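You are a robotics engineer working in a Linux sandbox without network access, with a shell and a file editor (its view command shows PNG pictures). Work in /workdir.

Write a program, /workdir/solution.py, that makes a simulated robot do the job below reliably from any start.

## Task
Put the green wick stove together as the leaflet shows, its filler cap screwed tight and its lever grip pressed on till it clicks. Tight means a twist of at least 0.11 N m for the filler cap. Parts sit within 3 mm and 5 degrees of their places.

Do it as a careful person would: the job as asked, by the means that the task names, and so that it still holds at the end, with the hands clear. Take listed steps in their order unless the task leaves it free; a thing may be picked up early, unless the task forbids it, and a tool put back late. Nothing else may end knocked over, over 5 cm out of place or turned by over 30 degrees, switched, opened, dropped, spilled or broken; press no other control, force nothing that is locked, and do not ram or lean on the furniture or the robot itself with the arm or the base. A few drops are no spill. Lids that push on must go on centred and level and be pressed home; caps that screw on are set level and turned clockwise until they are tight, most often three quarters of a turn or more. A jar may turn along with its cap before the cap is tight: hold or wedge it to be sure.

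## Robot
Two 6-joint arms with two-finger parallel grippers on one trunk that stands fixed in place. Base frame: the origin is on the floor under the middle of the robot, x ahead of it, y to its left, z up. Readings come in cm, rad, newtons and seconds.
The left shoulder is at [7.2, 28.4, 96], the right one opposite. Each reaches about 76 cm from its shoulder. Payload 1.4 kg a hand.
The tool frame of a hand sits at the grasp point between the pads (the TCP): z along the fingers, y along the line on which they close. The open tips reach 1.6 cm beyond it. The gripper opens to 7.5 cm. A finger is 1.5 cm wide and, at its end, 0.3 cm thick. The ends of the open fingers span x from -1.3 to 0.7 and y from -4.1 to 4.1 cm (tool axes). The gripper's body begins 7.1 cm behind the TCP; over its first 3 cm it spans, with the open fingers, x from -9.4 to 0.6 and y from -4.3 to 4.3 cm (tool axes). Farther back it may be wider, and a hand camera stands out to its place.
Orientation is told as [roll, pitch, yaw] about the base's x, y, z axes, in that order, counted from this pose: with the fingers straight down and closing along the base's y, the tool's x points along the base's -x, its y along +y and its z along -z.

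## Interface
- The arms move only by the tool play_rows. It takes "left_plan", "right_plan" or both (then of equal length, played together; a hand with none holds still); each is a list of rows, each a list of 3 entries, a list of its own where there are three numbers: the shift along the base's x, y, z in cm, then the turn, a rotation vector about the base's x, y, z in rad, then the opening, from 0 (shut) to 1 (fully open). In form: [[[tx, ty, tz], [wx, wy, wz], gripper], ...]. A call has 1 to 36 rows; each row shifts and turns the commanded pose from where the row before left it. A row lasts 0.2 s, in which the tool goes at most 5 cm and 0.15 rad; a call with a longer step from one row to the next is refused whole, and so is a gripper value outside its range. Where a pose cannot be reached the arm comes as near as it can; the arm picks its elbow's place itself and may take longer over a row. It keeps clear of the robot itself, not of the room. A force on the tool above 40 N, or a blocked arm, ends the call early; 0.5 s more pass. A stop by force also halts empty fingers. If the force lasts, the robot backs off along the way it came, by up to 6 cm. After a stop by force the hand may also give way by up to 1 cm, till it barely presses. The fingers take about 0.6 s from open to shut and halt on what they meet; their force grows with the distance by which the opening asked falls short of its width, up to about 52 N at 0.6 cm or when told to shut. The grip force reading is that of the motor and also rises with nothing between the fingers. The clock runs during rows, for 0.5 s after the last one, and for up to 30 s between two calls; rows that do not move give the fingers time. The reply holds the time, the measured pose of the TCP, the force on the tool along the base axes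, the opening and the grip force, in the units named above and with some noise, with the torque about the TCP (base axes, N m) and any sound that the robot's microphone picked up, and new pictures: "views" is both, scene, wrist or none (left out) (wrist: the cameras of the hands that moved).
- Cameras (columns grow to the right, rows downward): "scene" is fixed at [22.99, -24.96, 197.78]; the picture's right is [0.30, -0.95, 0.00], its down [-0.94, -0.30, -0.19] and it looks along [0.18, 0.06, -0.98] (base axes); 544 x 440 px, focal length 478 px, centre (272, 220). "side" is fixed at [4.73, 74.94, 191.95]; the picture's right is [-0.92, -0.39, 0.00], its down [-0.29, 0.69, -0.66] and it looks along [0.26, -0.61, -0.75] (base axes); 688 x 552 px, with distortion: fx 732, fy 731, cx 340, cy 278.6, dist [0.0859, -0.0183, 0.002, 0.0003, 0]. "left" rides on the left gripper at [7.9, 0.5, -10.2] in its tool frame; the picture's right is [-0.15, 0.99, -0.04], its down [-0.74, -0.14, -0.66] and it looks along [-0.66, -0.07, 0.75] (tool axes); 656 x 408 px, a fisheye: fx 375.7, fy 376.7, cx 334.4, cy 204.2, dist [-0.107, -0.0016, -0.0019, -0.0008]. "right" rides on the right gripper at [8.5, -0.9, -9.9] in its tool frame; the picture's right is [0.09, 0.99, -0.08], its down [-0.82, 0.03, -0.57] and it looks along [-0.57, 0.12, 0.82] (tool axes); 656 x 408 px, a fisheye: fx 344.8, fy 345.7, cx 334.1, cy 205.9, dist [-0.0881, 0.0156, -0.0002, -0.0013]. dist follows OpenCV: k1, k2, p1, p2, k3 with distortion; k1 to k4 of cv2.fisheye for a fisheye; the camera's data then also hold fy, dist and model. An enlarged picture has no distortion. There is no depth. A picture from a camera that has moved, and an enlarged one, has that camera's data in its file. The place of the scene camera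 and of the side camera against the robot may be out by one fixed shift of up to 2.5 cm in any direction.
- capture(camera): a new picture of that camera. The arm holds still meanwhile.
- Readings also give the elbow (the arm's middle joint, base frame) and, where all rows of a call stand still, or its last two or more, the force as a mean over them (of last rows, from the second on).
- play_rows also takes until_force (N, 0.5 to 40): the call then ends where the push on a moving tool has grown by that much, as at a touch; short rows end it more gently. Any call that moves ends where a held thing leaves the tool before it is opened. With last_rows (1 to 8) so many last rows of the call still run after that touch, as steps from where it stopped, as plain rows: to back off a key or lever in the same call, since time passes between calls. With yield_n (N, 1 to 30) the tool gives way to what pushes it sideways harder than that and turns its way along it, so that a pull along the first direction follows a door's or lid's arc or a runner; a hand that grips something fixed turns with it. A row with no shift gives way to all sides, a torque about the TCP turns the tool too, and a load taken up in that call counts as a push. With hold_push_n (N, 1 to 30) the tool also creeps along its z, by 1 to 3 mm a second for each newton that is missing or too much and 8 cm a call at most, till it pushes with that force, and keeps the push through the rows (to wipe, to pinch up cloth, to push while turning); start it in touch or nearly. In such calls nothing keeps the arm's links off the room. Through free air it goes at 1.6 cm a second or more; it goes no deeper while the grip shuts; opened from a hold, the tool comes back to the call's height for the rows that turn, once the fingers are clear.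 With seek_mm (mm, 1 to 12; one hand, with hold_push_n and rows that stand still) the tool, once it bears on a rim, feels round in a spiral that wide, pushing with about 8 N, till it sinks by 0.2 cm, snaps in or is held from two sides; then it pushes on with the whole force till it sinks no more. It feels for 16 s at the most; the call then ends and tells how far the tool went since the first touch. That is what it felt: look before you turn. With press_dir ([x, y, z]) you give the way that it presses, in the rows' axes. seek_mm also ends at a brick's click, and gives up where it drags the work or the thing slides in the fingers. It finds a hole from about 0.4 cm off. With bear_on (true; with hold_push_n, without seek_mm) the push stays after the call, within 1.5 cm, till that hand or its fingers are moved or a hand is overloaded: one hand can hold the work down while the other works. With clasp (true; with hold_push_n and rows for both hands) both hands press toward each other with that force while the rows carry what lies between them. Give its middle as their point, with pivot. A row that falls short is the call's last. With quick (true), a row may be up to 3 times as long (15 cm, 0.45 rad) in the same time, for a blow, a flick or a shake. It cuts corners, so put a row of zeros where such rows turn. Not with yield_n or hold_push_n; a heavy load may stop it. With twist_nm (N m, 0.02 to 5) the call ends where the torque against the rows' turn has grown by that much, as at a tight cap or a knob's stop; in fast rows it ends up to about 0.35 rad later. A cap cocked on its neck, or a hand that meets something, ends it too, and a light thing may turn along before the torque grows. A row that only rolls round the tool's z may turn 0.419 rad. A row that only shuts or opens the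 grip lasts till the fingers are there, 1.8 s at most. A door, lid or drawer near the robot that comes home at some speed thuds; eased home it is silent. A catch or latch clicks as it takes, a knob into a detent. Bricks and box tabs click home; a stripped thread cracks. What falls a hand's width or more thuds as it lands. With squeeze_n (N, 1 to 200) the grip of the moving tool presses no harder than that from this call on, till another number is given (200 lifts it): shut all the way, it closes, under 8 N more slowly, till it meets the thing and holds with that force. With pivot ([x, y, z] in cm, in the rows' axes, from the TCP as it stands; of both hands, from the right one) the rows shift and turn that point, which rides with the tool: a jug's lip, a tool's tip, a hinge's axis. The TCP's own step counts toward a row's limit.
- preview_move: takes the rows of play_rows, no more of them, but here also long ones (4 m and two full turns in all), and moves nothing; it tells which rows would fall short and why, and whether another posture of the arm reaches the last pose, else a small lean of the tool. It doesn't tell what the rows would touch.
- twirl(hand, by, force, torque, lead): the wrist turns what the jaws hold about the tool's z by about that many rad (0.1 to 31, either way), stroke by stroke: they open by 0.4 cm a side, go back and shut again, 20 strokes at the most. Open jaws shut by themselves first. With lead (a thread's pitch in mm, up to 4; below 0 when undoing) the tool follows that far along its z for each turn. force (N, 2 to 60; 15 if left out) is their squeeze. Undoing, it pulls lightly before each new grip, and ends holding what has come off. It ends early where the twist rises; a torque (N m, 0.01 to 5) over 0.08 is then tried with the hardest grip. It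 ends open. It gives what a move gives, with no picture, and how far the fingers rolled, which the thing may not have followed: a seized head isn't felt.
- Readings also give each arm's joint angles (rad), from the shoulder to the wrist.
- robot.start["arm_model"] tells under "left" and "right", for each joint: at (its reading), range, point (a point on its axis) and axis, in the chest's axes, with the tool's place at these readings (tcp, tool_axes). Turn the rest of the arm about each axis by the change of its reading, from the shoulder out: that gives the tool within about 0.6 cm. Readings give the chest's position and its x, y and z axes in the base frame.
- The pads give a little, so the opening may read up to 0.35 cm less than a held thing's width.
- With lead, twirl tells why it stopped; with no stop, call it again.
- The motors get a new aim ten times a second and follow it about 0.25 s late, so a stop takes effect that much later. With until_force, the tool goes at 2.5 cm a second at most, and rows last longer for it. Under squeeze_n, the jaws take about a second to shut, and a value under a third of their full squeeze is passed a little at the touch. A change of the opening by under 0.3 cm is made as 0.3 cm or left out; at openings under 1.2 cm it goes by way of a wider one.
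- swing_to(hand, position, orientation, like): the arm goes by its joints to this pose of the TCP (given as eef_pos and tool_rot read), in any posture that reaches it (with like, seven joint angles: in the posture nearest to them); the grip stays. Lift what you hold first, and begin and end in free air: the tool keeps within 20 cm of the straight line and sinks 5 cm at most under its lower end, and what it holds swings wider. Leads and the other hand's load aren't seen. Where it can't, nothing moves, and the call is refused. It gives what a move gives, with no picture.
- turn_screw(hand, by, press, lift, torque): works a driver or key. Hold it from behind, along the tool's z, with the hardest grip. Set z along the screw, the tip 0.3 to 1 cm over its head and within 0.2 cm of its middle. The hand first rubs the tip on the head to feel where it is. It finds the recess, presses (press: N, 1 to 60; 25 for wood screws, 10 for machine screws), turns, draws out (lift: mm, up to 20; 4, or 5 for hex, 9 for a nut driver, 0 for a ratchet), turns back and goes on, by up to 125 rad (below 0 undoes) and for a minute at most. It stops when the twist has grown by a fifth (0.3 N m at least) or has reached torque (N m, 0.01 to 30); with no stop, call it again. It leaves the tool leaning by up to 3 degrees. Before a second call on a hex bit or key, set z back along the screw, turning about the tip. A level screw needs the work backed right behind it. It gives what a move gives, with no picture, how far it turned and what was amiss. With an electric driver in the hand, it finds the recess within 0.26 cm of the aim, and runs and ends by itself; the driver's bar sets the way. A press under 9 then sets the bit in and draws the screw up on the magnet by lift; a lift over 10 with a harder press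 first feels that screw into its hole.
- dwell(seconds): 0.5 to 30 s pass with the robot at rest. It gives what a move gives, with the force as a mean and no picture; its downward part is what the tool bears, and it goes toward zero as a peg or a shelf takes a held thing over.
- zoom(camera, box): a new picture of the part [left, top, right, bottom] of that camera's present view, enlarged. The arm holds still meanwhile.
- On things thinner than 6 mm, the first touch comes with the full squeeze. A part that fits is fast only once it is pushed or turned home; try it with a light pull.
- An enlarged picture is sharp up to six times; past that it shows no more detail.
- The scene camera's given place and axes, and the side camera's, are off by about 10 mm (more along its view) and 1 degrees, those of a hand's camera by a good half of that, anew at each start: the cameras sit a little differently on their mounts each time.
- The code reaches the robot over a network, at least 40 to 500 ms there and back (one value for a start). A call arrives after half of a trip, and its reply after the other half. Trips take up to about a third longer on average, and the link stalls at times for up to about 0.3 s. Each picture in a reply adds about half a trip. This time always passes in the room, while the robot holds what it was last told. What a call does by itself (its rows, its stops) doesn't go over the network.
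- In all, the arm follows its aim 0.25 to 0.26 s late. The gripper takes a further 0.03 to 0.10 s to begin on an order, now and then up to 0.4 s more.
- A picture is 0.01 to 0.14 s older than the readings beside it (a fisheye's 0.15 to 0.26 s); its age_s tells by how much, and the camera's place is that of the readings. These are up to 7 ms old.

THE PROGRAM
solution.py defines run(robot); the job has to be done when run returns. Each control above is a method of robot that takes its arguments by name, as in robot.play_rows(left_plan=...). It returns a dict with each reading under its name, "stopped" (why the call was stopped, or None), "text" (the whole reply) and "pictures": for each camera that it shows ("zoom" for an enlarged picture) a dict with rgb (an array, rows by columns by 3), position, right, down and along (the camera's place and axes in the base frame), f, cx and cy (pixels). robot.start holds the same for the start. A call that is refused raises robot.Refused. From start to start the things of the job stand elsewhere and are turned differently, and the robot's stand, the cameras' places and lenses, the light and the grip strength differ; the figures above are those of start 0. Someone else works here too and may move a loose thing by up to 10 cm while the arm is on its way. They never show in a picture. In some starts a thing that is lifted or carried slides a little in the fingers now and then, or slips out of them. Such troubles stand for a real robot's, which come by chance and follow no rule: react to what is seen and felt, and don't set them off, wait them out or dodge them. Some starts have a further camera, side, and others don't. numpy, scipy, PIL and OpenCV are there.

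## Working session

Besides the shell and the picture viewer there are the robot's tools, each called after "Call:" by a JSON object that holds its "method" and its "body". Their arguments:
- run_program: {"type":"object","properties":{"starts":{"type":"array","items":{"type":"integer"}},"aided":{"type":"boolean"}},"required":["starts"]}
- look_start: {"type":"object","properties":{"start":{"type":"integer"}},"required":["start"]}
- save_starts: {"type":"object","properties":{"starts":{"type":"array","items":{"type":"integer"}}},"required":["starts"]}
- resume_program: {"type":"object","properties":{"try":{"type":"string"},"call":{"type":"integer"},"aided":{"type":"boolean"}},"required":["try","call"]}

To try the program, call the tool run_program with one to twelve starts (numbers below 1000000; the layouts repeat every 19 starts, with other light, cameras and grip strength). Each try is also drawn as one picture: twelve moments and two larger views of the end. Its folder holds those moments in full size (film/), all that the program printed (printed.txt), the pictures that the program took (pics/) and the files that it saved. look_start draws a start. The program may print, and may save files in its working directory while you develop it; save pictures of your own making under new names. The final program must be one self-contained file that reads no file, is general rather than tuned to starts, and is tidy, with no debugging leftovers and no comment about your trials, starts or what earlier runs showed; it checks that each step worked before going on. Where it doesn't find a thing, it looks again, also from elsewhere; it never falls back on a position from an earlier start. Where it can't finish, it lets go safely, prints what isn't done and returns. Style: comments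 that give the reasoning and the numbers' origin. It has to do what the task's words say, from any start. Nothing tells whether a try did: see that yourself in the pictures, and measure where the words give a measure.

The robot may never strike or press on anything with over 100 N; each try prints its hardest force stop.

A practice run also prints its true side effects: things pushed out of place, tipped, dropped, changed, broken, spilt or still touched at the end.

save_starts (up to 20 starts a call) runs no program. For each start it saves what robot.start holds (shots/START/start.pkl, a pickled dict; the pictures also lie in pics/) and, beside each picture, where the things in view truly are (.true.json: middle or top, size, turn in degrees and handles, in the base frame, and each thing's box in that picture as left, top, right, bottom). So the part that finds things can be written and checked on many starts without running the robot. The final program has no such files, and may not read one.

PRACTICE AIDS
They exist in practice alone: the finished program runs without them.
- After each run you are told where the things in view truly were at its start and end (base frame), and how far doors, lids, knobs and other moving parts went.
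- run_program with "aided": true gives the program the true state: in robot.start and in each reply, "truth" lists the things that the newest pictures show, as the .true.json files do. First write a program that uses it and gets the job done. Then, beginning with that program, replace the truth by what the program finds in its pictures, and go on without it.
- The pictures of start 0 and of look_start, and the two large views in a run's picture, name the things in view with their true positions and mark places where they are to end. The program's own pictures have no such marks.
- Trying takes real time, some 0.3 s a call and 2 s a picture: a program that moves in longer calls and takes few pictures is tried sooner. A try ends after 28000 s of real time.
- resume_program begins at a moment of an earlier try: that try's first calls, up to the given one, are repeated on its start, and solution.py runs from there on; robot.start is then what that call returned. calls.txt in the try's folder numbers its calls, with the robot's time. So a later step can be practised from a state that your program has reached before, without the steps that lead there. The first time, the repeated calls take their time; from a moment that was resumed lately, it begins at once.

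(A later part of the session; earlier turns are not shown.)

```bash
cd /workdir && cat src/h_world.py src/j_route.py
```

```text
from g_arm import *

# ---------------------------------------------------------------------------
# The room as the cameras have shown it
# ---------------------------------------------------------------------------

# The robot's own shelf and mast, measured in the scene camera's pictures.
TRUNK = Thing("trunk", Shape(box((-6.5, 16.8), (-44, 44), (79, 89), BLACK, edges=False),
                             box((-6.5, 1), (-3.5, 3.5), (89, 170), BLACK, edges=False)), np.eye(4))
NO_SLACK = np.zeros((6, 6))
NUDGED = spread([0.5, 0.5, 0.01], [0.001, 0.001, 0.05])  # what a touch may do to a standing thing


def extent(*things):
    return np.concatenate([thing.at(thing.shape.extent) for thing in things])


class Part(Thing):
    """A thing whose pose is a frame of the belief."""

    def __init__(self, world, name, parent, T, doubt):
        self.world, self.name, self.shape = world, name, SHAPES[name]
        self.frame = Frame(world.belief, parent, inv(parent.T) @ T, doubt)
        self.known = False  # whether it has ever been found
        self.like_post = 0.0  # for a rod: by how much a post suits its picture better than a wick
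        self.seat = None  # its place on the tank, once it is well in it

    @property
    def T(self):
        return self.frame.T

    @property
    def scale(self):
        return 1.0 if self.name == "leaflet" else self.world.scale


class World:
    def __init__(self, robot):
        self.robot, self.belief, self.random = robot, Belief(), np.random.default_rng(0)
        self.parts, self.missing, self.tank, self.sounds = [], [], None, []
        self.mishaps = 0  # since the last part went into its place
        self.top = None  # the edges of the area in which there surely is table
        # Only where the search begins: a table of the usual height, parts of about their size.
        self.table = Frame(self.belief, None, pose([0, 0, 74]), spread([0, 0, 1.2], 0))
        self.size = self.belief.take(spread([0.04, 0, 0], 0)).start
        self.arms = [Arm(self, "left"), Arm(self, "right")]
        self.cameras = {arm.side: arm.camera for arm in self.arms}
        for name in sorted({"scene", "side"} & set(robot.start["pictures"])):
            given = camera_pose(robot.start["pictures"][name])
            self.cameras[name] = Frame(self.belief, None, given, spread(1.8, 0.018))

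    @property
    def scale(self):
        return 0.96 + self.belief.x[self.size]

    @property
    def fixed(self):
        return list(self.cameras)[2:]

    @property
    def level(self):
        return self.table.T[2, 3]

    def call(self, control, **arguments):
        try:
            reply = getattr(self.robot, control)(**arguments)
        except self.robot.Refused as refusal:
            raise Trouble(str(refusal)) from refusal
        self.sounds += [line for line in reply["text"].splitlines() if "heard" in line]
        for arm in self.arms if control != "zoom" else ():
            arm.read(reply)
        return reply

    def other(self, arm):
        return self.arms[arm is self.arms[0]]

    def named(self, *names):
        return [part for part in self.parts if part.name in names]

    def on(self, frame):
        return [part for part in self.parts if part.frame.parent is frame]

    def owner(self, frame):
        return next((part for part in self.parts if part.frame is frame), None)

    def mislay(self, part):
        part.frame.put(self.table, part.T, NO_SLACK)
        self.parts.remove(part)
        self.missing.append(part)

    def lose(self, part):
        """Note that a part isn't where it was believed to be, and break off the step."""
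        self.mislay(part)
        raise Trouble(f"the {part.name} isn't where it was")

    def add(self, name, parent, T, doubt):
        self.parts.append(Part(self, name, parent, T, doubt))
        return self.parts[-1]

    def things(self, *without):
        return [TRUNK] + [part.placed(part.T) for part in self.parts if part not in without]

    def scenery(self, *without):
        """All that can hide something from a camera."""
        things = self.things(*without)
        for arm in self.arms:
            things.append(Balls(*arm.balls(arm.q, hand_balls(0)[:4])))
            things.append(Thing("hand", hand_shape(round(arm.gap, 1)), arm.T))
            if arm.held and arm.held.radius > 4:  # between the pads it lies in deep shadow
                things.append(Balls(apply(arm.T, [(0, 0, 0.4)]), np.array([1.7])))
        return things

    def zoom(self, name, window):
        picture = self.call("zoom", camera=name, box=[float(edge) for edge in window])
        return View(name, picture["pictures"]["zoom"], self.cameras[name].T)

    def close_up(self, name, points, margin=0.02):
        """An enlarged view of these points with `margin` rad to spare; None if out of sight."""
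        lens = self.robot.start["pictures"][name]
        size = np.array(lens["rgb"].shape[1::-1])
        local = apply(inv(self.cameras[name].T), points)
        off_axis = np.minimum(np.arctan2(norm(local[:, :2]), local[:, 2]), 1.3)
        if lens.get("model") == "fisheye":
            off_axis *= 1 + lens["dist"][0] * off_axis ** 2
        else:
            off_axis = np.tan(off_axis)
        pixels = lens["f"] * off_axis[:, None] * unit(local[:, :2]) + [lens["cx"], lens["cy"]]
        low, high = np.maximum(pixels.min(0), 0), np.minimum(pixels.max(0), size)
        if np.any(high < low + 2):
            return None
        # No finer than the sixfold that is sharp, nor than the shapes are true (14 cm a picture).
        half = max(np.max(high - low) / 2 + margin * lens["f"], size.min() / 12,
                   7 * lens["f"] / np.median(norm(local)))
        middle = (low + high) / 2
        return self.zoom(name, [*np.maximum(middle - half, 0), *np.minimum(middle + half, size)])

    def sensitivity(self, camera, part):
        """How the step of a part as a camera sees it depends on the belief."""
        J = part.frame.twists() - camera.twists()
        H = np.concatenate([J[:3] + np.cross(J[3:].T, part.T[:3, 3]).T, J[3:], 0 * J[:3]])
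        H[6, self.size] = part.name != "leaflet"
        return H

    def doubt(self, view, part, slack=NO_SLACK):
        """The covariance of that step, if the part may have moved by `slack` on its parent."""
        H = self.sensitivity(self.cameras[view.name], part)
        own = H[:, part.frame.slot]
        swelling = 0.02 + 0.4 / view.detail(part.middle)
        return (H @ self.belief.P @ H.T + own @ slack @ own.T
                + np.diag(np.square([0.012] * 3 + [0.0007] * 3 + [0.001] + [swelling] * 2)))

    def absorb(self, view, part, fit):
        """The iterated Kalman update from one fit."""
        belief, camera = self.belief, self.cameras[view.name]
        x, T, scale = belief.x.copy(), part.T, part.scale
        for _ in range(3):
            back = view.T @ inv(camera.T)
            axes = np.eye(STEP)
            axes[:3, :3] = axes[3:6, 3:6] = back[:3, :3]
            H, doubt = axes @ self.sensitivity(camera, part), axes @ self.doubt(view, part) @ axes.T
            base = np.r_[between(T, back @ part.T), part.scale - scale, 0, 0] - H @ (belief.x - x)
            gain = belief.P @ H.T @ np.linalg.inv(fit.information @ doubt + np.eye(STEP))
            belief.x = x + gain @ (fit.pull - fit.information @ base)
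        belief.P -= gain @ (fit.information @ H @ belief.P)
        belief.P = (belief.P + belief.P.T) / 2
        view.T = camera.T

    def match(self, view, part, slack):
        """The best fit of a part near where it is believed; None if it can't be seen there."""
        view.T = self.cameras[view.name].T
        thing, others, doubt = part.placed(part.T), self.scenery(part), self.doubt(view, part, slack)
        outline = Outline(view, thing, others, most=150)
        if len(outline) < 15 or outline.share < 0.12:
            return None
        fit = Fit(view, thing, others, doubt, np.zeros(STEP), (6, 4, 3, 2, 2))
        for step in rough_steps(view, thing, others, doubt) if fit.support < 0.85 else ():
            found = Fit(view, thing, others, doubt, step, (9, 6, 4, 3, 2, 2))
            if found.support > fit.support + 0.04 and found.count > fit.count / 2:
                fit = found
            if fit.support > 0.8:
                break
        return lengthwise(view, thing, others, doubt, fit) if part.name in RODS else fit

    def sight(self, view, part, slack=NO_SLACK, need=0.55):
        """Learn from a view of a part, which may have moved by `slack`. True if the picture
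        bears it out, False if it doesn't, None if the part is hidden from this camera."""
        fit = view and self.match(view, part, slack)
        if fit is None:
            return None
        if fit.support < need:
            return False
        if fit.surprise(self.doubt(view, part, slack)) + 4 < fit.surprise(self.doubt(view, part)):
            if fit.support < 0.65 or (fit.outline.share < 0.25 and fit.count < 150):
                return None  # too poor a glimpse to prove a move
            part.frame.loosen(slack)
        self.absorb(view, part, fit)
        return True

    def look(self, slacks, points=None, cameras=None):
        """Look at parts, each of which may have moved by its slack, with the nearest camera first.
        For each of them: whether most cameras bear it out, or None if none sees its place."""
        points = extent(*slacks) if points is None else points
        votes = {part: [] for part in slacks}
        for name in sorted(cameras or self.cameras,
                           key=lambda name: norm(self.cameras[name].T[:3, 3] - points.mean(0))):
            view = self.close_up(name, points)
            for part, slack in slacks.items():
                verdict = self.sight(view, part, slack / 9 ** sum(votes[part]))
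                votes[part] += [] if verdict is None else [verdict]
        return [2 * sum(ayes) >= len(ayes) if ayes else None for ayes in votes.values()]
from i_hunt import *

# ---------------------------------------------------------------------------
# Moving an arm through free air
# ---------------------------------------------------------------------------

LEEWAY = 0.08  # rad kept from joint limits: the command lies up to that far from the reading
BERTH = 2.5  # cm kept from all things on the way, about thrice the arm's lag across its path
SHYNESS = 2.6  # cm between the arms at which the robot halts them by itself


def load_balls(arm):
    """The hand and what it holds."""
    balls = hand_balls(round(arm.gap, 1))
    if arm.held:
        skin = apply(inv(arm.T), arm.held.at(arm.held.shape.skin(2.0)))
        balls = np.r_[balls, np.insert(skin, 3, 0.0, 1)]
    return balls


def obstacles(world, arm):
    """All things, the other arm, and a wide berth round where a missing thing was last."""
    other = world.other(arm)
    astray = [Balls(np.array([[*part.middle[:2], world.level]]), np.array([part.radius + 6]))
              for part in world.missing if part.known]
    centres, radii = other.balls(other.q, hand_balls(round(other.gap, 1)))
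    return [*world.things(arm.held), *astray, Balls(centres, radii + SHYNESS)]


def rooms(world, arm, q, enough, things, balls):
    """The free space between the arm at readings q and each of the things, and the table."""
    centres, radii = arm.balls(q, balls)
    return np.stack([clearance([thing], centres, radii, enough) for thing in things]
                    + [np.minimum(np.min(centres[..., 2] - radii, -1) - world.level, enough)], -1)


def room(world, arm, q, enough, things=None):
    return rooms(world, arm, q, enough, things or obstacles(world, arm), load_balls(arm)).min(-1)


def route(world, arm, goal, berth):
    """Readings to go through: the shortest way along a random road map, checked lazily."""
    things, balls, random = obstacles(world, arm), load_balls(arm), world.random
    ends = np.array([arm.q, goal])
    tight = rooms(world, arm, ends, berth, things, balls)

    def roomy(q):
        """Near the ends, and straight above them, the way may pass a thing as closely as they."""
        tips = (apply(arm.as_read(angles), (0, 0, 4)) * [1, 1, 0.15] for angles in (q, ends))
        need = np.min(tight - 0.25 + 0.12 * cdist(*tips)[..., None], 1)
        return np.all(rooms(world, arm, q, berth, things, balls) >= np.minimum(need, berth), 1)

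    along = np.clip(random.uniform(-0.3, 1.3, (300, 1)), 0, 1)
    aside = random.normal([0, 0, 7, 0, 0, 0], [7, 7, 6, 0.1, 0.1, 0.25], (300, 6))
    tools = nudge(arm.as_read(arm.q + along * (goal - arm.q)),
                  aside * random.uniform(0.2, 1.8, (300, 1)))
    above = shifted(arm.as_read(ends)[:, None], np.arange(3, 28, 3)[:, None] * UP)
    nodes = arm.linkage.inverse(inv(arm.linkage.foot) @ np.r_[above.reshape(-1, 4, 4), tools])
    nodes = np.clip(nodes, *(arm.linkage.limits + [1.5 * LEEWAY, -1.5 * LEEWAY]).T)
    nodes = np.r_[ends, nodes[roomy(nodes)]]
    marks = apply(arm.as_read(nodes), [(0, 0, 4), (10, 0, -12), (-9, 0, -8)]).reshape(-1, 9)
    lengths = cdist(marks, marks) / np.sqrt(3) + 2  # each corner costs 2 cm

    @functools.lru_cache(None)
    def clear(a, b):
        way = np.linspace(nodes[a], nodes[b], int(lengths[a, b] / 0.7) + 3)
        return roomy(way[3::6]).all() and roomy(way).all()

    for _ in range(300):
        before = dijkstra(lengths, indices=1, return_predecessors=True)[1]
        if before[0] < 0:
            break
        way = [0]
        while way[-1] != 1:
            way.append(before[way[-1]])
        blocked = next((leg for leg in zip(way, way[1:]) if not clear(*leg)), None)
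        if blocked is None:
            return nodes[way[1:]]
        lengths[blocked] = lengths[blocked[::-1]] = np.inf
        lengths[list(blocked)] += 1  # where one way is blocked, the next ones tend to be
    if berth > 1.5:
        return route(world, arm, goal, berth / 2)
    raise Trouble(f"the {arm.side} arm has no free way")


def travel(world, arm, T, berth=BERTH):
    arm.follow(route(world, arm, arm.joints(T), berth), 3.0 if arm.held else 4.0)
    arm.droop = arm.lead


def back_off(world, arm):
    """Straight up, until the hand and what it holds are clear of everything."""
    poses = shifted(arm.T, np.arange(14)[:, None] * UP)
    poses = poses[np.minimum.accumulate(arm.leeway(poses)) >= min(arm.leeway(arm.T), 0.02) - 0.01]
    arm.slide(poses[room(world, arm, arm.joints(poses), 1.5).argmax()])


def aimed(arm, place, target):
    """Tool poses at these places whose camera looks at the target, between the fingers."""
    mount, yaw, tilt = arm.camera.local, bearing(target - place), 0.0
    for _ in range(6):
        camera = pose(place, hand_axes(yaw, tilt + 0 * yaw)) @ mount
        tilt = tilt + 1.2 * (np.arcsin(unit(target - camera[..., :3, 3])[..., 2])
                             - np.arcsin(camera[..., 2, 2]))
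    return pose(place, hand_axes(yaw, tilt))


def park(world, arm):
    """Out to the side and a little back, where the arm hides nothing of the table."""
    angle = arm.outward * 1.85
    T = arm.linkage.foot @ pose(polar(26, angle, 7), hand_axes(angle, 0.35))
    if norm(between(arm.T, T)[:3]) > 5:
        travel(world, arm, T)


def viewpoints(world, arm, target, berth, things=None):
    """Tool poses that have the target well in view, with the free space round each."""
    random, foot, count = world.random, arm.linkage.foot[:3, 3], 2500
    places = foot * [1, 1, 0] + polar(random.uniform(18, 58, count),
                                      bearing(target - foot) + random.uniform(-1.2, 1.2, count),
                                      world.level + random.uniform(15, 36, count))
    poses = nudge(aimed(arm, places, target), random.normal(0, [0, 0, 0, 0.2, 0.2, 0.35], (count, 6)))
    poses = np.r_[[arm.T], poses[places[:, 0] > 10]]  # what is behind the robot isn't known
    x, y, z = apply(inv(poses @ arm.camera.local), target).T
    poses = poses[(np.abs(x) < 0.6 * z) & (np.abs(y / z + 0.15) < 0.25) & (z > 24)]
    poses = poses[arm.leeway(poses) > 0.15][:400]
    free = room(world, arm, arm.joints(poses), berth + 3, things)
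    return poses[free > berth], free[free > berth]


def varied(arm, poses, count):
    """So many of the poses, as different from each other as can be, from the outside in."""
    q, chosen = arm.joints(poses) * [2, 2, 1, 1, 1, 0.7], []
    for _ in range(min(count, len(poses))):
        chosen.append(cdist(q, np.r_[[q.mean(0)], q[chosen]]).min(1).argmax())
    return poses[sorted(chosen, key=lambda index: -arm.outward * q[index, 0])]


def watch(world, arm, target, busy, load):
    """Keep out of the way of the other arm, which is to take a load (a ball on its tool) through
    the poses `busy`. Have the camera on the target from its side, as its own sees no depth."""
    worker = world.other(arm)
    stops = worker.joints(np.array(busy))
    way = np.concatenate([np.linspace(a, b, 5) for a, b in zip(stops, np.roll(stops, 1, 0))])
    centres, radii = worker.balls(way, np.array([(0, 0, -9, 10.0), (0, 0, 1, 5.0), load]))
    swept = Balls(centres.reshape(-1, 3), np.tile(radii + SHYNESS, len(way)))
    things = obstacles(world, arm) + [swept]
    poses, free = viewpoints(world, arm, target, 3.5, things)
    if not len(poses):
        return park(world, arm)
    rays = (poses @ arm.camera.local)[:, :3, 3] - target
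    hand = Thing("hand", hand_shape(2.0), busy[-1])
    in_sight = cast(world.things(worker.held) + [hand], target, rays)[0] > 1
    merit = (in_sight + np.minimum(np.abs(unit(rays) @ busy[-1][:3, 1]), 0.7) + 0.05 * free
             - 0.004 * norm(rays) + 0.2 * (norm(between(arm.T, poses)) < 1e-6))
    if norm(between(arm.T, poses[merit.argmax()])) > 1e-6:
        travel(world, arm, poses[merit.argmax()])
```

```bash
cd /workdir && cat src/m_handle.py src/n_job.py
```

```text
from l_plan import *

# ---------------------------------------------------------------------------
# Taking a part and setting it down
# ---------------------------------------------------------------------------

HANGING = spread([0.3, 0.3, 0.7], 0.04)  # what lifting a tight rod may do to its rack


def respun(name, T, like):
    """The pose T of a part, turned within its symmetry so as to be nearest to another pose."""
    spin = yaw_of(inv(T) @ like)
    if name in SYMMETRY:
        spin -= wrap(spin, 2 * np.pi / SYMMETRY[name])
    return T @ upright((0, 0, 0), spin)


def misfit(part, T):
    """How far a part is from a pose, as a share of the 3 mm and 5 degrees that the task allows.
    Heights count for less: a part that is down is down, and it's the shapes that are off."""
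    aim = part.placed(respun(part.name, T, part.T))
    return max(norm((part.middle - aim.middle) * [1, 1, 0.6]) / 0.3,
               norm(between(aim.T, part.T)[3:]) / (5 * DEG))


def in_hand(arm, size):
    """How a held part may have slid and turned between the pads, which fix it across them."""
    return spread(size * np.array([0.4, 0.1, 0.4]), size * np.array([0.05, 0.12, 0.05]),
                  PINCH - arm.held.frame.local[:3, 3])


def holds(arm):
    """The jaws read about 1 mm under a part's width, and up to 3.5 mm."""
    return arm.gap > 0.12 and abs(arm.gap + 0.1 - arm.width) < 0.4


def take_hold(arm, part, T, tool, hover):
    """Aim from so high over the tool's pose, come down and shut the jaws on the part at T."""
    arm.settle(shifted(tool, hover * UP), 0.15, PINCH)
    arm.droop = arm.lead
    arm.slide(shifted(tool, 0.3 * UP), 1.0)
    arm.settle(tool, 0.08, PINCH, tries=5)
    held = inv(arm.T) @ T
    arm.set_gap(0)
    if not holds(arm):
        arm.set_gap(0)  # the gripper is late at times
    if not holds(arm):
        raise Trouble(f"the jaws missed the {part.name}")
    arm.held = part
    part.frame.put(arm, arm.T @ held, NO_SLACK)
    part.frame.loosen(spread([0.08, 0.15, 0.08], 0.03, PINCH - held[:3, 3]))


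def draw_out(world, arm, rack):
    """Lift a rod out of its rack. A post may sit so tight that the rack comes along: then it is
    held just clear of the table, until the rack has slid off it by its own weight."""
    rod, start = arm.held, arm.T
    rise = 0.9 if rod.name == "post" else HOLE_DEPTH + 2
    try:
        for _ in range(45):  # that takes about 15 minutes
            arm.lift(shifted(start, (arm.T[2, 3] - start[2, 3] + rise) * UP), 1.0)
            if not world.look({rack: HANGING, rod: in_hand(arm, 0.5)})[0] and rod.name == "post":
                raise Trouble("it can't be seen whether the post has come out of its rack")
            hang = extent(rack)[:, 2].min() - world.level
            if rack.own(rod.T[:3, 3])[2] > 5.7:
                return
            for _ in range(2 * int(hang > 0.3)):
                world.call("dwell", seconds=30)
                rod.frame.loosen(in_hand(arm, 0.2))  # it creeps in the fingers, too
            rise = max(0.9 - hang, 0) if hang > 0.15 else 1.5
        raise Trouble("the post doesn't come out of its rack")
    except Trouble:
        if holds(arm) and rack.own(rod.T[:3, 3])[2] < 4.5:
            arm.slide(start, 0.7)
            let_go(world, arm, rack.frame, rod.T, 2.5)
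        raise


def let_go(world, arm, base, T, gap):
    part, arm.held = arm.held, None
    part.frame.put(base, T, spread([0.08, 0.08, 0.12], 0.012))
    arm.set_gap(gap)
    return part


def come_down(world, arm, T):
    """Someone may move a thing while the arm is on its way. So it halts over the height of all
    loose things, as far as it reaches, and looks round before it goes down among them."""
    rises = np.arange(0, max(world.level + 13.5 - T[2, 3], 0) + 1)
    poses = shifted(T, rises[:, None] * UP)
    free = room(world, arm, arm.joints(poses), 1.0)
    fine = (arm.leeway(poses) > LEEWAY) & (free > free[0] - 0.25) | (rises == 0)
    travel(world, arm, poses[fine][-1])
    near = [part for part in world.on(world.table) if norm(part.middle - T[:3, 3]) < part.radius + 25]
    for part in displaced(world, near, [arm.side, *world.fixed]):
        world.lose(part)
    if rises[fine][-1] > 1:
        travel(world, arm, T)


def pick(world, move):
    arm, part, source = move.arm, move.part, move.source
    grasp, before, rack = source.grasp(move.index), part.T, world.owner(source.base)
    planned, posture = source.T @ grasp, inv(part.T) @ source.T
    arm.opening, arm.width = source.gaps[move.index[1]], grasps(part)[2][move.index[1]]
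    come_down(world, arm, shifted(planned, 4.5 * UP))
    slacks = {rack: NUDGED, part: IN_RACK} if rack else {part: NUDGED}
    if world.look(slacks)[0] is False:
        world.lose(rack or part)
    seen = respun(part.name, part.T, before) @ posture
    tool = seen @ grasp
    if norm(between(planned, tool)[:3]) > 1.2:
        raise Trouble(f"the {part.name} has moved")
    tips = hand_balls(arm.opening)
    lowest = np.min(apply(tool, tips[:, :3])[:, 2] - tips[:, 3])
    tool = shifted(tool, max(world.level + 0.1 - lowest, 0) * UP)
    take_hold(arm, part, seen, tool, 2.8)
    if rack and rack is not world.tank:
        draw_out(world, arm, rack)
    elif not source.is_fast:
        arm.lift(shifted(arm.T, (source.depth + 2.3) * UP))


class Delivery:
    """Bringing a held part down on a place."""

    def __init__(self, world, arm, target):
        self.world, self.arm, self.part, self.target = world, arm, arm.held, target
        self.base, self.index = world.owner(target.base), (world.arms.index(arm), *AS_HELD)
        self.grasp, self.aside = None, np.zeros(3)

    def tool(self, height):
        """The tool's pose that has the part so high over its place."""
        held, T = self.part.frame.local, self.target.T
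        T = respun(self.part.name, T, T @ self.grasp @ held)
        return shifted(T, self.aside + height * UP) @ inv(held)

    @property
    def height(self):
        return self.part.T[2, 3] - self.target.T[2, 3]

    @property
    def foot(self):
        return self.part.frame.local[:3, 3]

    def look(self, slack):
        """Look at the part and at what it goes on; whether the part is where it should be."""
        part, base = self.part, self.base
        points = np.r_[extent(part), self.target.T[:3, 3] + circle(6, 8, min(self.target.depth, 9))]
        verdicts = self.world.look({base: NUDGED, part: slack} if base else {part: slack}, points)
        if base and verdicts[0] is False:
            self.world.lose(base)
        return verdicts[-1] is not False

    def check(self):
        """Look how the part is held now, as it may slide; gives how far that moved the aim."""
        before = self.tool(0)
        if not (self.look(in_hand(self.arm, 1)) or self.look(in_hand(self.arm, 3))):
            raise Trouble(f"it can't be seen how the {self.part.name} sits in the hand")
        return norm(between(before, self.tool(0)) * [1, 1, 1, 4, 4, 4])

    def aim(self):
        """Choose the hand's heading at the place, for the grasp as it truly is."""
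        old = self.target
        self.target = Place(self.world, self.part, old.base, old.local, old.drop)
        if self.target.serves[self.index] <= 0:
            raise Trouble(f"the {self.part.name} can't be set down as it is held")
        self.grasp = self.target.grasp(self.index)

    def approach(self):
        for _ in range(4):
            self.aim()
            travel(self.world, self.arm, self.tool(self.target.depth + 2.5))
            if self.check() < 1.0:
                return
        raise Trouble(f"the {self.part.name} keeps sliding in the hand")

    def align(self, height):
        for _ in range(3):
            self.arm.settle(self.tool(height + 0.8), 0.15, self.foot)
            if self.check() < 0.3:
                break
        self.arm.settle(self.tool(height + 0.35), 0.05, self.foot)
        self.arm.droop = self.arm.lead

    def sink(self, start, end):
        """Lower the part, the first bit by itself; False if something stops it. Friction makes
        the arm lag by up to 0.6 cm, so twice that much strain means a touch (of some 5 N)."""
        for height in np.linspace(max(start - 0.6, end), end, int((start - end) / 2.5) + 2):
            self.arm.slide(self.tool(height), 0.7)
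            while self.height > height + 0.3:
                if self.arm.strain[2] < -1.3:
                    self.arm.relax()
                    return self.part.name in RODS and self.height < 1.3  # then it's the bottom
                self.arm.slide(self.tool(height), 0.7)
        return True

    def lower(self, end):
        """Down to that height, with a look and a fresh aim before each narrow passage. The two
        big sleeves have theirs on the burner plate."""
        gates = [self.target.depth] + [0.8] * int(self.target.depth > 9.5 * self.part.scale)
        for gate, stop in zip(gates, [gate + 1.0 for gate in gates[1:]] + [end]):
            for turn in range(5):
                self.aside = polar(0.15 * (turn > 1), 2.1 * turn)  # feel round if it doesn't go in
                self.align(gate)
                if self.sink(gate, stop):
                    break
            else:
                raise Trouble(f"the {self.part.name} doesn't go in")

    def fit(self):
        """Bring the part home and see that it is there before it is let go."""
        end = self.target.drop + (0.3 if self.part.name == "wick" else 0.1)
        for turn in range(3):
            self.lower(end)
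            self.arm.settle(self.tool(end), 0.06, self.foot, tries=3)
            self.check()
            if misfit(self.part, shifted(self.target.T, end * UP)) < 0.7 + 0.3 * turn:
                return
            self.arm.slide(self.tool(self.target.depth + 0.8))
        raise Trouble(f"the {self.part.name} doesn't sit right")

    def release(self, height=0.0):
        part, target = self.part, self.target
        rest = shifted(respun(part.name, target.T, part.T), height * UP)
        rest[:2, 3] = part.T[:2, 3]
        let_go(self.world, self.arm, target.base, rest, target.gaps[-1])
        self.arm.slide(shifted(self.arm.T, 4.5 * UP))
        if not self.look(spread([0.4, 0.4, 0.3], 0.05)):
            self.world.lose(part)

    def run(self):
        self.approach()
        self.fit()
        self.release()


class Fastening(Delivery):
    """What gets fast on the tank is never lifted once it is on, or the tank would come along."""

    @property
    def is_on(self):
        return norm(self.part.T[:3, 3] - self.target.T[:3, 3]) < self.target.depth + 0.5

    def run(self):
        try:
            if self.is_on:
                self.aim()
            else:
                self.approach()
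                self.lower(self.START)
            self.fasten()
        finally:
            if self.arm.held and self.is_on:
                self.arm.relax()
                self.release(max(self.height, 0))


class Pressing(Fastening):
    START = 0.5  # the grip slides down its pin freely until it is 3 mm from home

    def fasten(self):
        arm, sounds = self.arm, self.world.sounds
        # The pin is outside the tank's foot. A push that leans inward doesn't tip the tank.
        way = -UP - 0.1 * self.base.T[:3, 0]
        for force in range(3, 36, 3):  # push fits take up to about 25 N
            arm.bear(self.tool(self.height), force * way, self.foot, rest=2)
            clicked = any("snap" in sound or "click" in sound for sound in sounds)
            if clicked:
                break
        for share in (0.6, 0.3):
            arm.bear(self.tool(self.height), share * force * way, self.foot)
        if not clicked:
            raise Trouble("the grip doesn't click")


class Screwing(Fastening):
    """The cap takes nearly three turns. The neck is mostly too far for a hand that points
    straight down, so the tilted hand is led round it, stroke by stroke."""

    START = 1.0  # on the neck's rim
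    TIGHT = 0.22  # N m over the free run: twice what is asked, and 7 times the reading's noise
    PUSH = 4.0  # N: makes the thread catch, and keeps the tank from turning along

    def headings(self, heading, step):
        """The headings that the hand can go through from this one on, that way round."""
        free = self.target.free[self.index[:3]]
        onward = (heading + step * np.arange(1, 20)) % len(YAWS)
        return list(itertools.takewhile(lambda next_: free[next_] > 0.6 * free.max(), onward))

    def regrip(self, heading):
        """Let go, swing back and take hold again, at the height that the cap has come to."""
        arm, cap, target = self.arm, self.part, self.target
        arm.relax()
        rest = shifted(target.T, max(self.height, 0) * UP)
        let_go(self.world, arm, target.base, rest, target.gaps[-1])
        back = [heading] + self.headings(heading, 1)
        arm.follow(arm.joints(shifted(rest, 1.5 * UP) @ target.grasps[-1, 0, back]), 4.0)
        if not self.look(spread([0.15, 0.15, 0.3], 0.04)):
            self.world.lose(cap)
        self.grasp = target.grasps[-1, 0, back[-1]]
        take_hold(arm, cap, cap.T, shifted(target.T, self.height * UP) @ self.grasp, 1.5)
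        return back[-1]

    def fasten(self):
        arm, heading, twists = self.arm, self.target.heading(self.index), []
        while len(twists) < 6 * len(YAWS):
            stroke = self.headings(heading, -1)
            for heading in stroke or [heading]:
                self.grasp = self.target.grasps[-1, 0, heading]
                arm.bear(self.tool(self.height), -self.PUSH * UP, self.foot)
                twists.append(arm.moment[2])
                free_run = np.clip(np.median(twists), -0.1, 0.1)  # the joints' friction
                if np.sum(twists[-6:] - free_run > self.TIGHT) >= 2 and self.height < 0.35:
                    return
            heading = self.regrip(heading)
        raise Trouble("the cap doesn't get tight")
from m_handle import *

# ---------------------------------------------------------------------------
# The job
# ---------------------------------------------------------------------------

STEPS = ("grip", "cap", "wick", "narrow sleeve", "spreader", "wide sleeve", "shield", "post",
         "ring", "stand")  # as the leaflet numbers them
PATIENCE = 8  # mishaps with one part, after which it is given up


def carry(world, move):
    arm, part, source, target = move.arm, move.part, move.source, move.target
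    kind = {"grip": Pressing, "cap": Screwing}[part.name] if target.is_fast else Delivery
    grasp = target.grasp(move.index)
    strokes = target.grasps[move.index[1:3]][target.free[move.index[:3]] * (kind is Screwing) > 0]
    busy = [arm.T, source.T @ source.grasp(move.index), *target.T @ strokes[::2],
            shifted(target.T @ grasp, target.depth * UP)]
    load = [*apply(inv(grasp), part.shape.middle * part.scale), part.radius]
    watch(world, world.other(arm), target.T[:3, 3] + (target.depth + 2) * UP, busy, load)
    if not arm.held:
        pick(world, move)
    kind(world, arm, target).run()


def open_seats(world, name):
    """The farthest first, so that the hand needn't reach over what is already in."""
    taken = [part.seat for part in world.named(name) if part.seat is not None]
    free = [seat for seat in seats(world, name)
            if all(norm(seat[:2, 3] - other[:2, 3]) > 1 for other in taken)]
    return sorted(free, key=lambda seat: -(world.tank.T @ seat)[0, 3])


def set_aside(world, arm):
    source = present_place(world, arm.held)
    moves = [Move(world, source, stop, stop.serves) for stop in stopovers(world, arm.held)]
    carry(world, best_move(moves, arm.held))


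def advance(world, name):
    """Make one move toward having all parts of that name in place."""
    for arm in world.arms:
        if arm.held and arm.held.name != name:
            set_aside(world, arm)
    take_stock(world)
    astray = [rod for rack in world.missing for rod in world.on(rack.frame)]
    loose = sorted((part for part in world.named(name) if part.seat is None and part not in astray),
                   key=lambda part: part.T[0, 3])
    if not loose:
        raise Trouble(f"the {name} is nowhere to be seen")
    begun = [part for part in loose if part.frame.parent in (*world.arms, world.tank.frame)]
    free = open_seats(world, name)
    if begun and begun[0].frame.parent is world.tank.frame:  # it didn't sit well: once more
        free.sort(key=lambda seat: norm(seat[:3, 3] - begun[0].frame.local[:3, 3]))
    move = next_move(world, begun[:1] or loose, free[0])
    carry(world, move)
    if move.target.is_seat:
        move.part.seat = move.target.local
        inspect(world, move.part)
        world.mishaps = 0
    else:
        world.mishaps += 0.5  # so that detours can't go on for ever


def inspect(world, part):
    """A part that lies loose in its seat is taken up again if it isn't well within the limits."""
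    if part.name not in FASTENED and misfit(part, world.tank.T @ part.seat) > 0.75:
        part.seat = None
        raise Trouble(f"the {part.name} doesn't sit well")


def get_clear(world):
    """After a mishap: find out what the hands hold, and take them up and away."""
    for arm in world.arms:
        if arm.held and not holds(arm):
            part, arm.held = arm.held, None
            with contextlib.suppress(Trouble):
                world.lose(part)
        with contextlib.suppress(Trouble):
            arm.relax()
            if not arm.held and arm.opening == 0:
                arm.set_gap(min(arm.gap + 1, FULL_GAP))
            back_off(world, arm)
    for arm in sorted(world.arms, key=lambda arm: -arm.outward * arm.T[1, 3]) * 2:
        with contextlib.suppress(Trouble):
            park(world, arm)


def assemble(world):
    for name in STEPS:
        while open_seats(world, name):
            try:
                advance(world, name)
            except Trouble as trouble:
                print(f"{name}: {trouble}")
                world.mishaps += 1
                get_clear(world)
            if world.mishaps >= PATIENCE:
                raise Trouble(f"the {name} can't be put in")


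def run(robot):
    world = World(robot)
    try:
        survey(world)
        assemble(world)
        print("The stove is put together.")
    except Trouble as trouble:
        undone = [name for name in STEPS if not world.tank or open_seats(world, name)]
        print(f"Stopped: {trouble}. Not done: {', '.join(undone)}.")
        for arm in world.arms:
            if arm.held:
                with contextlib.suppress(Trouble):
                    set_aside(world, arm)
    get_clear(world)
```

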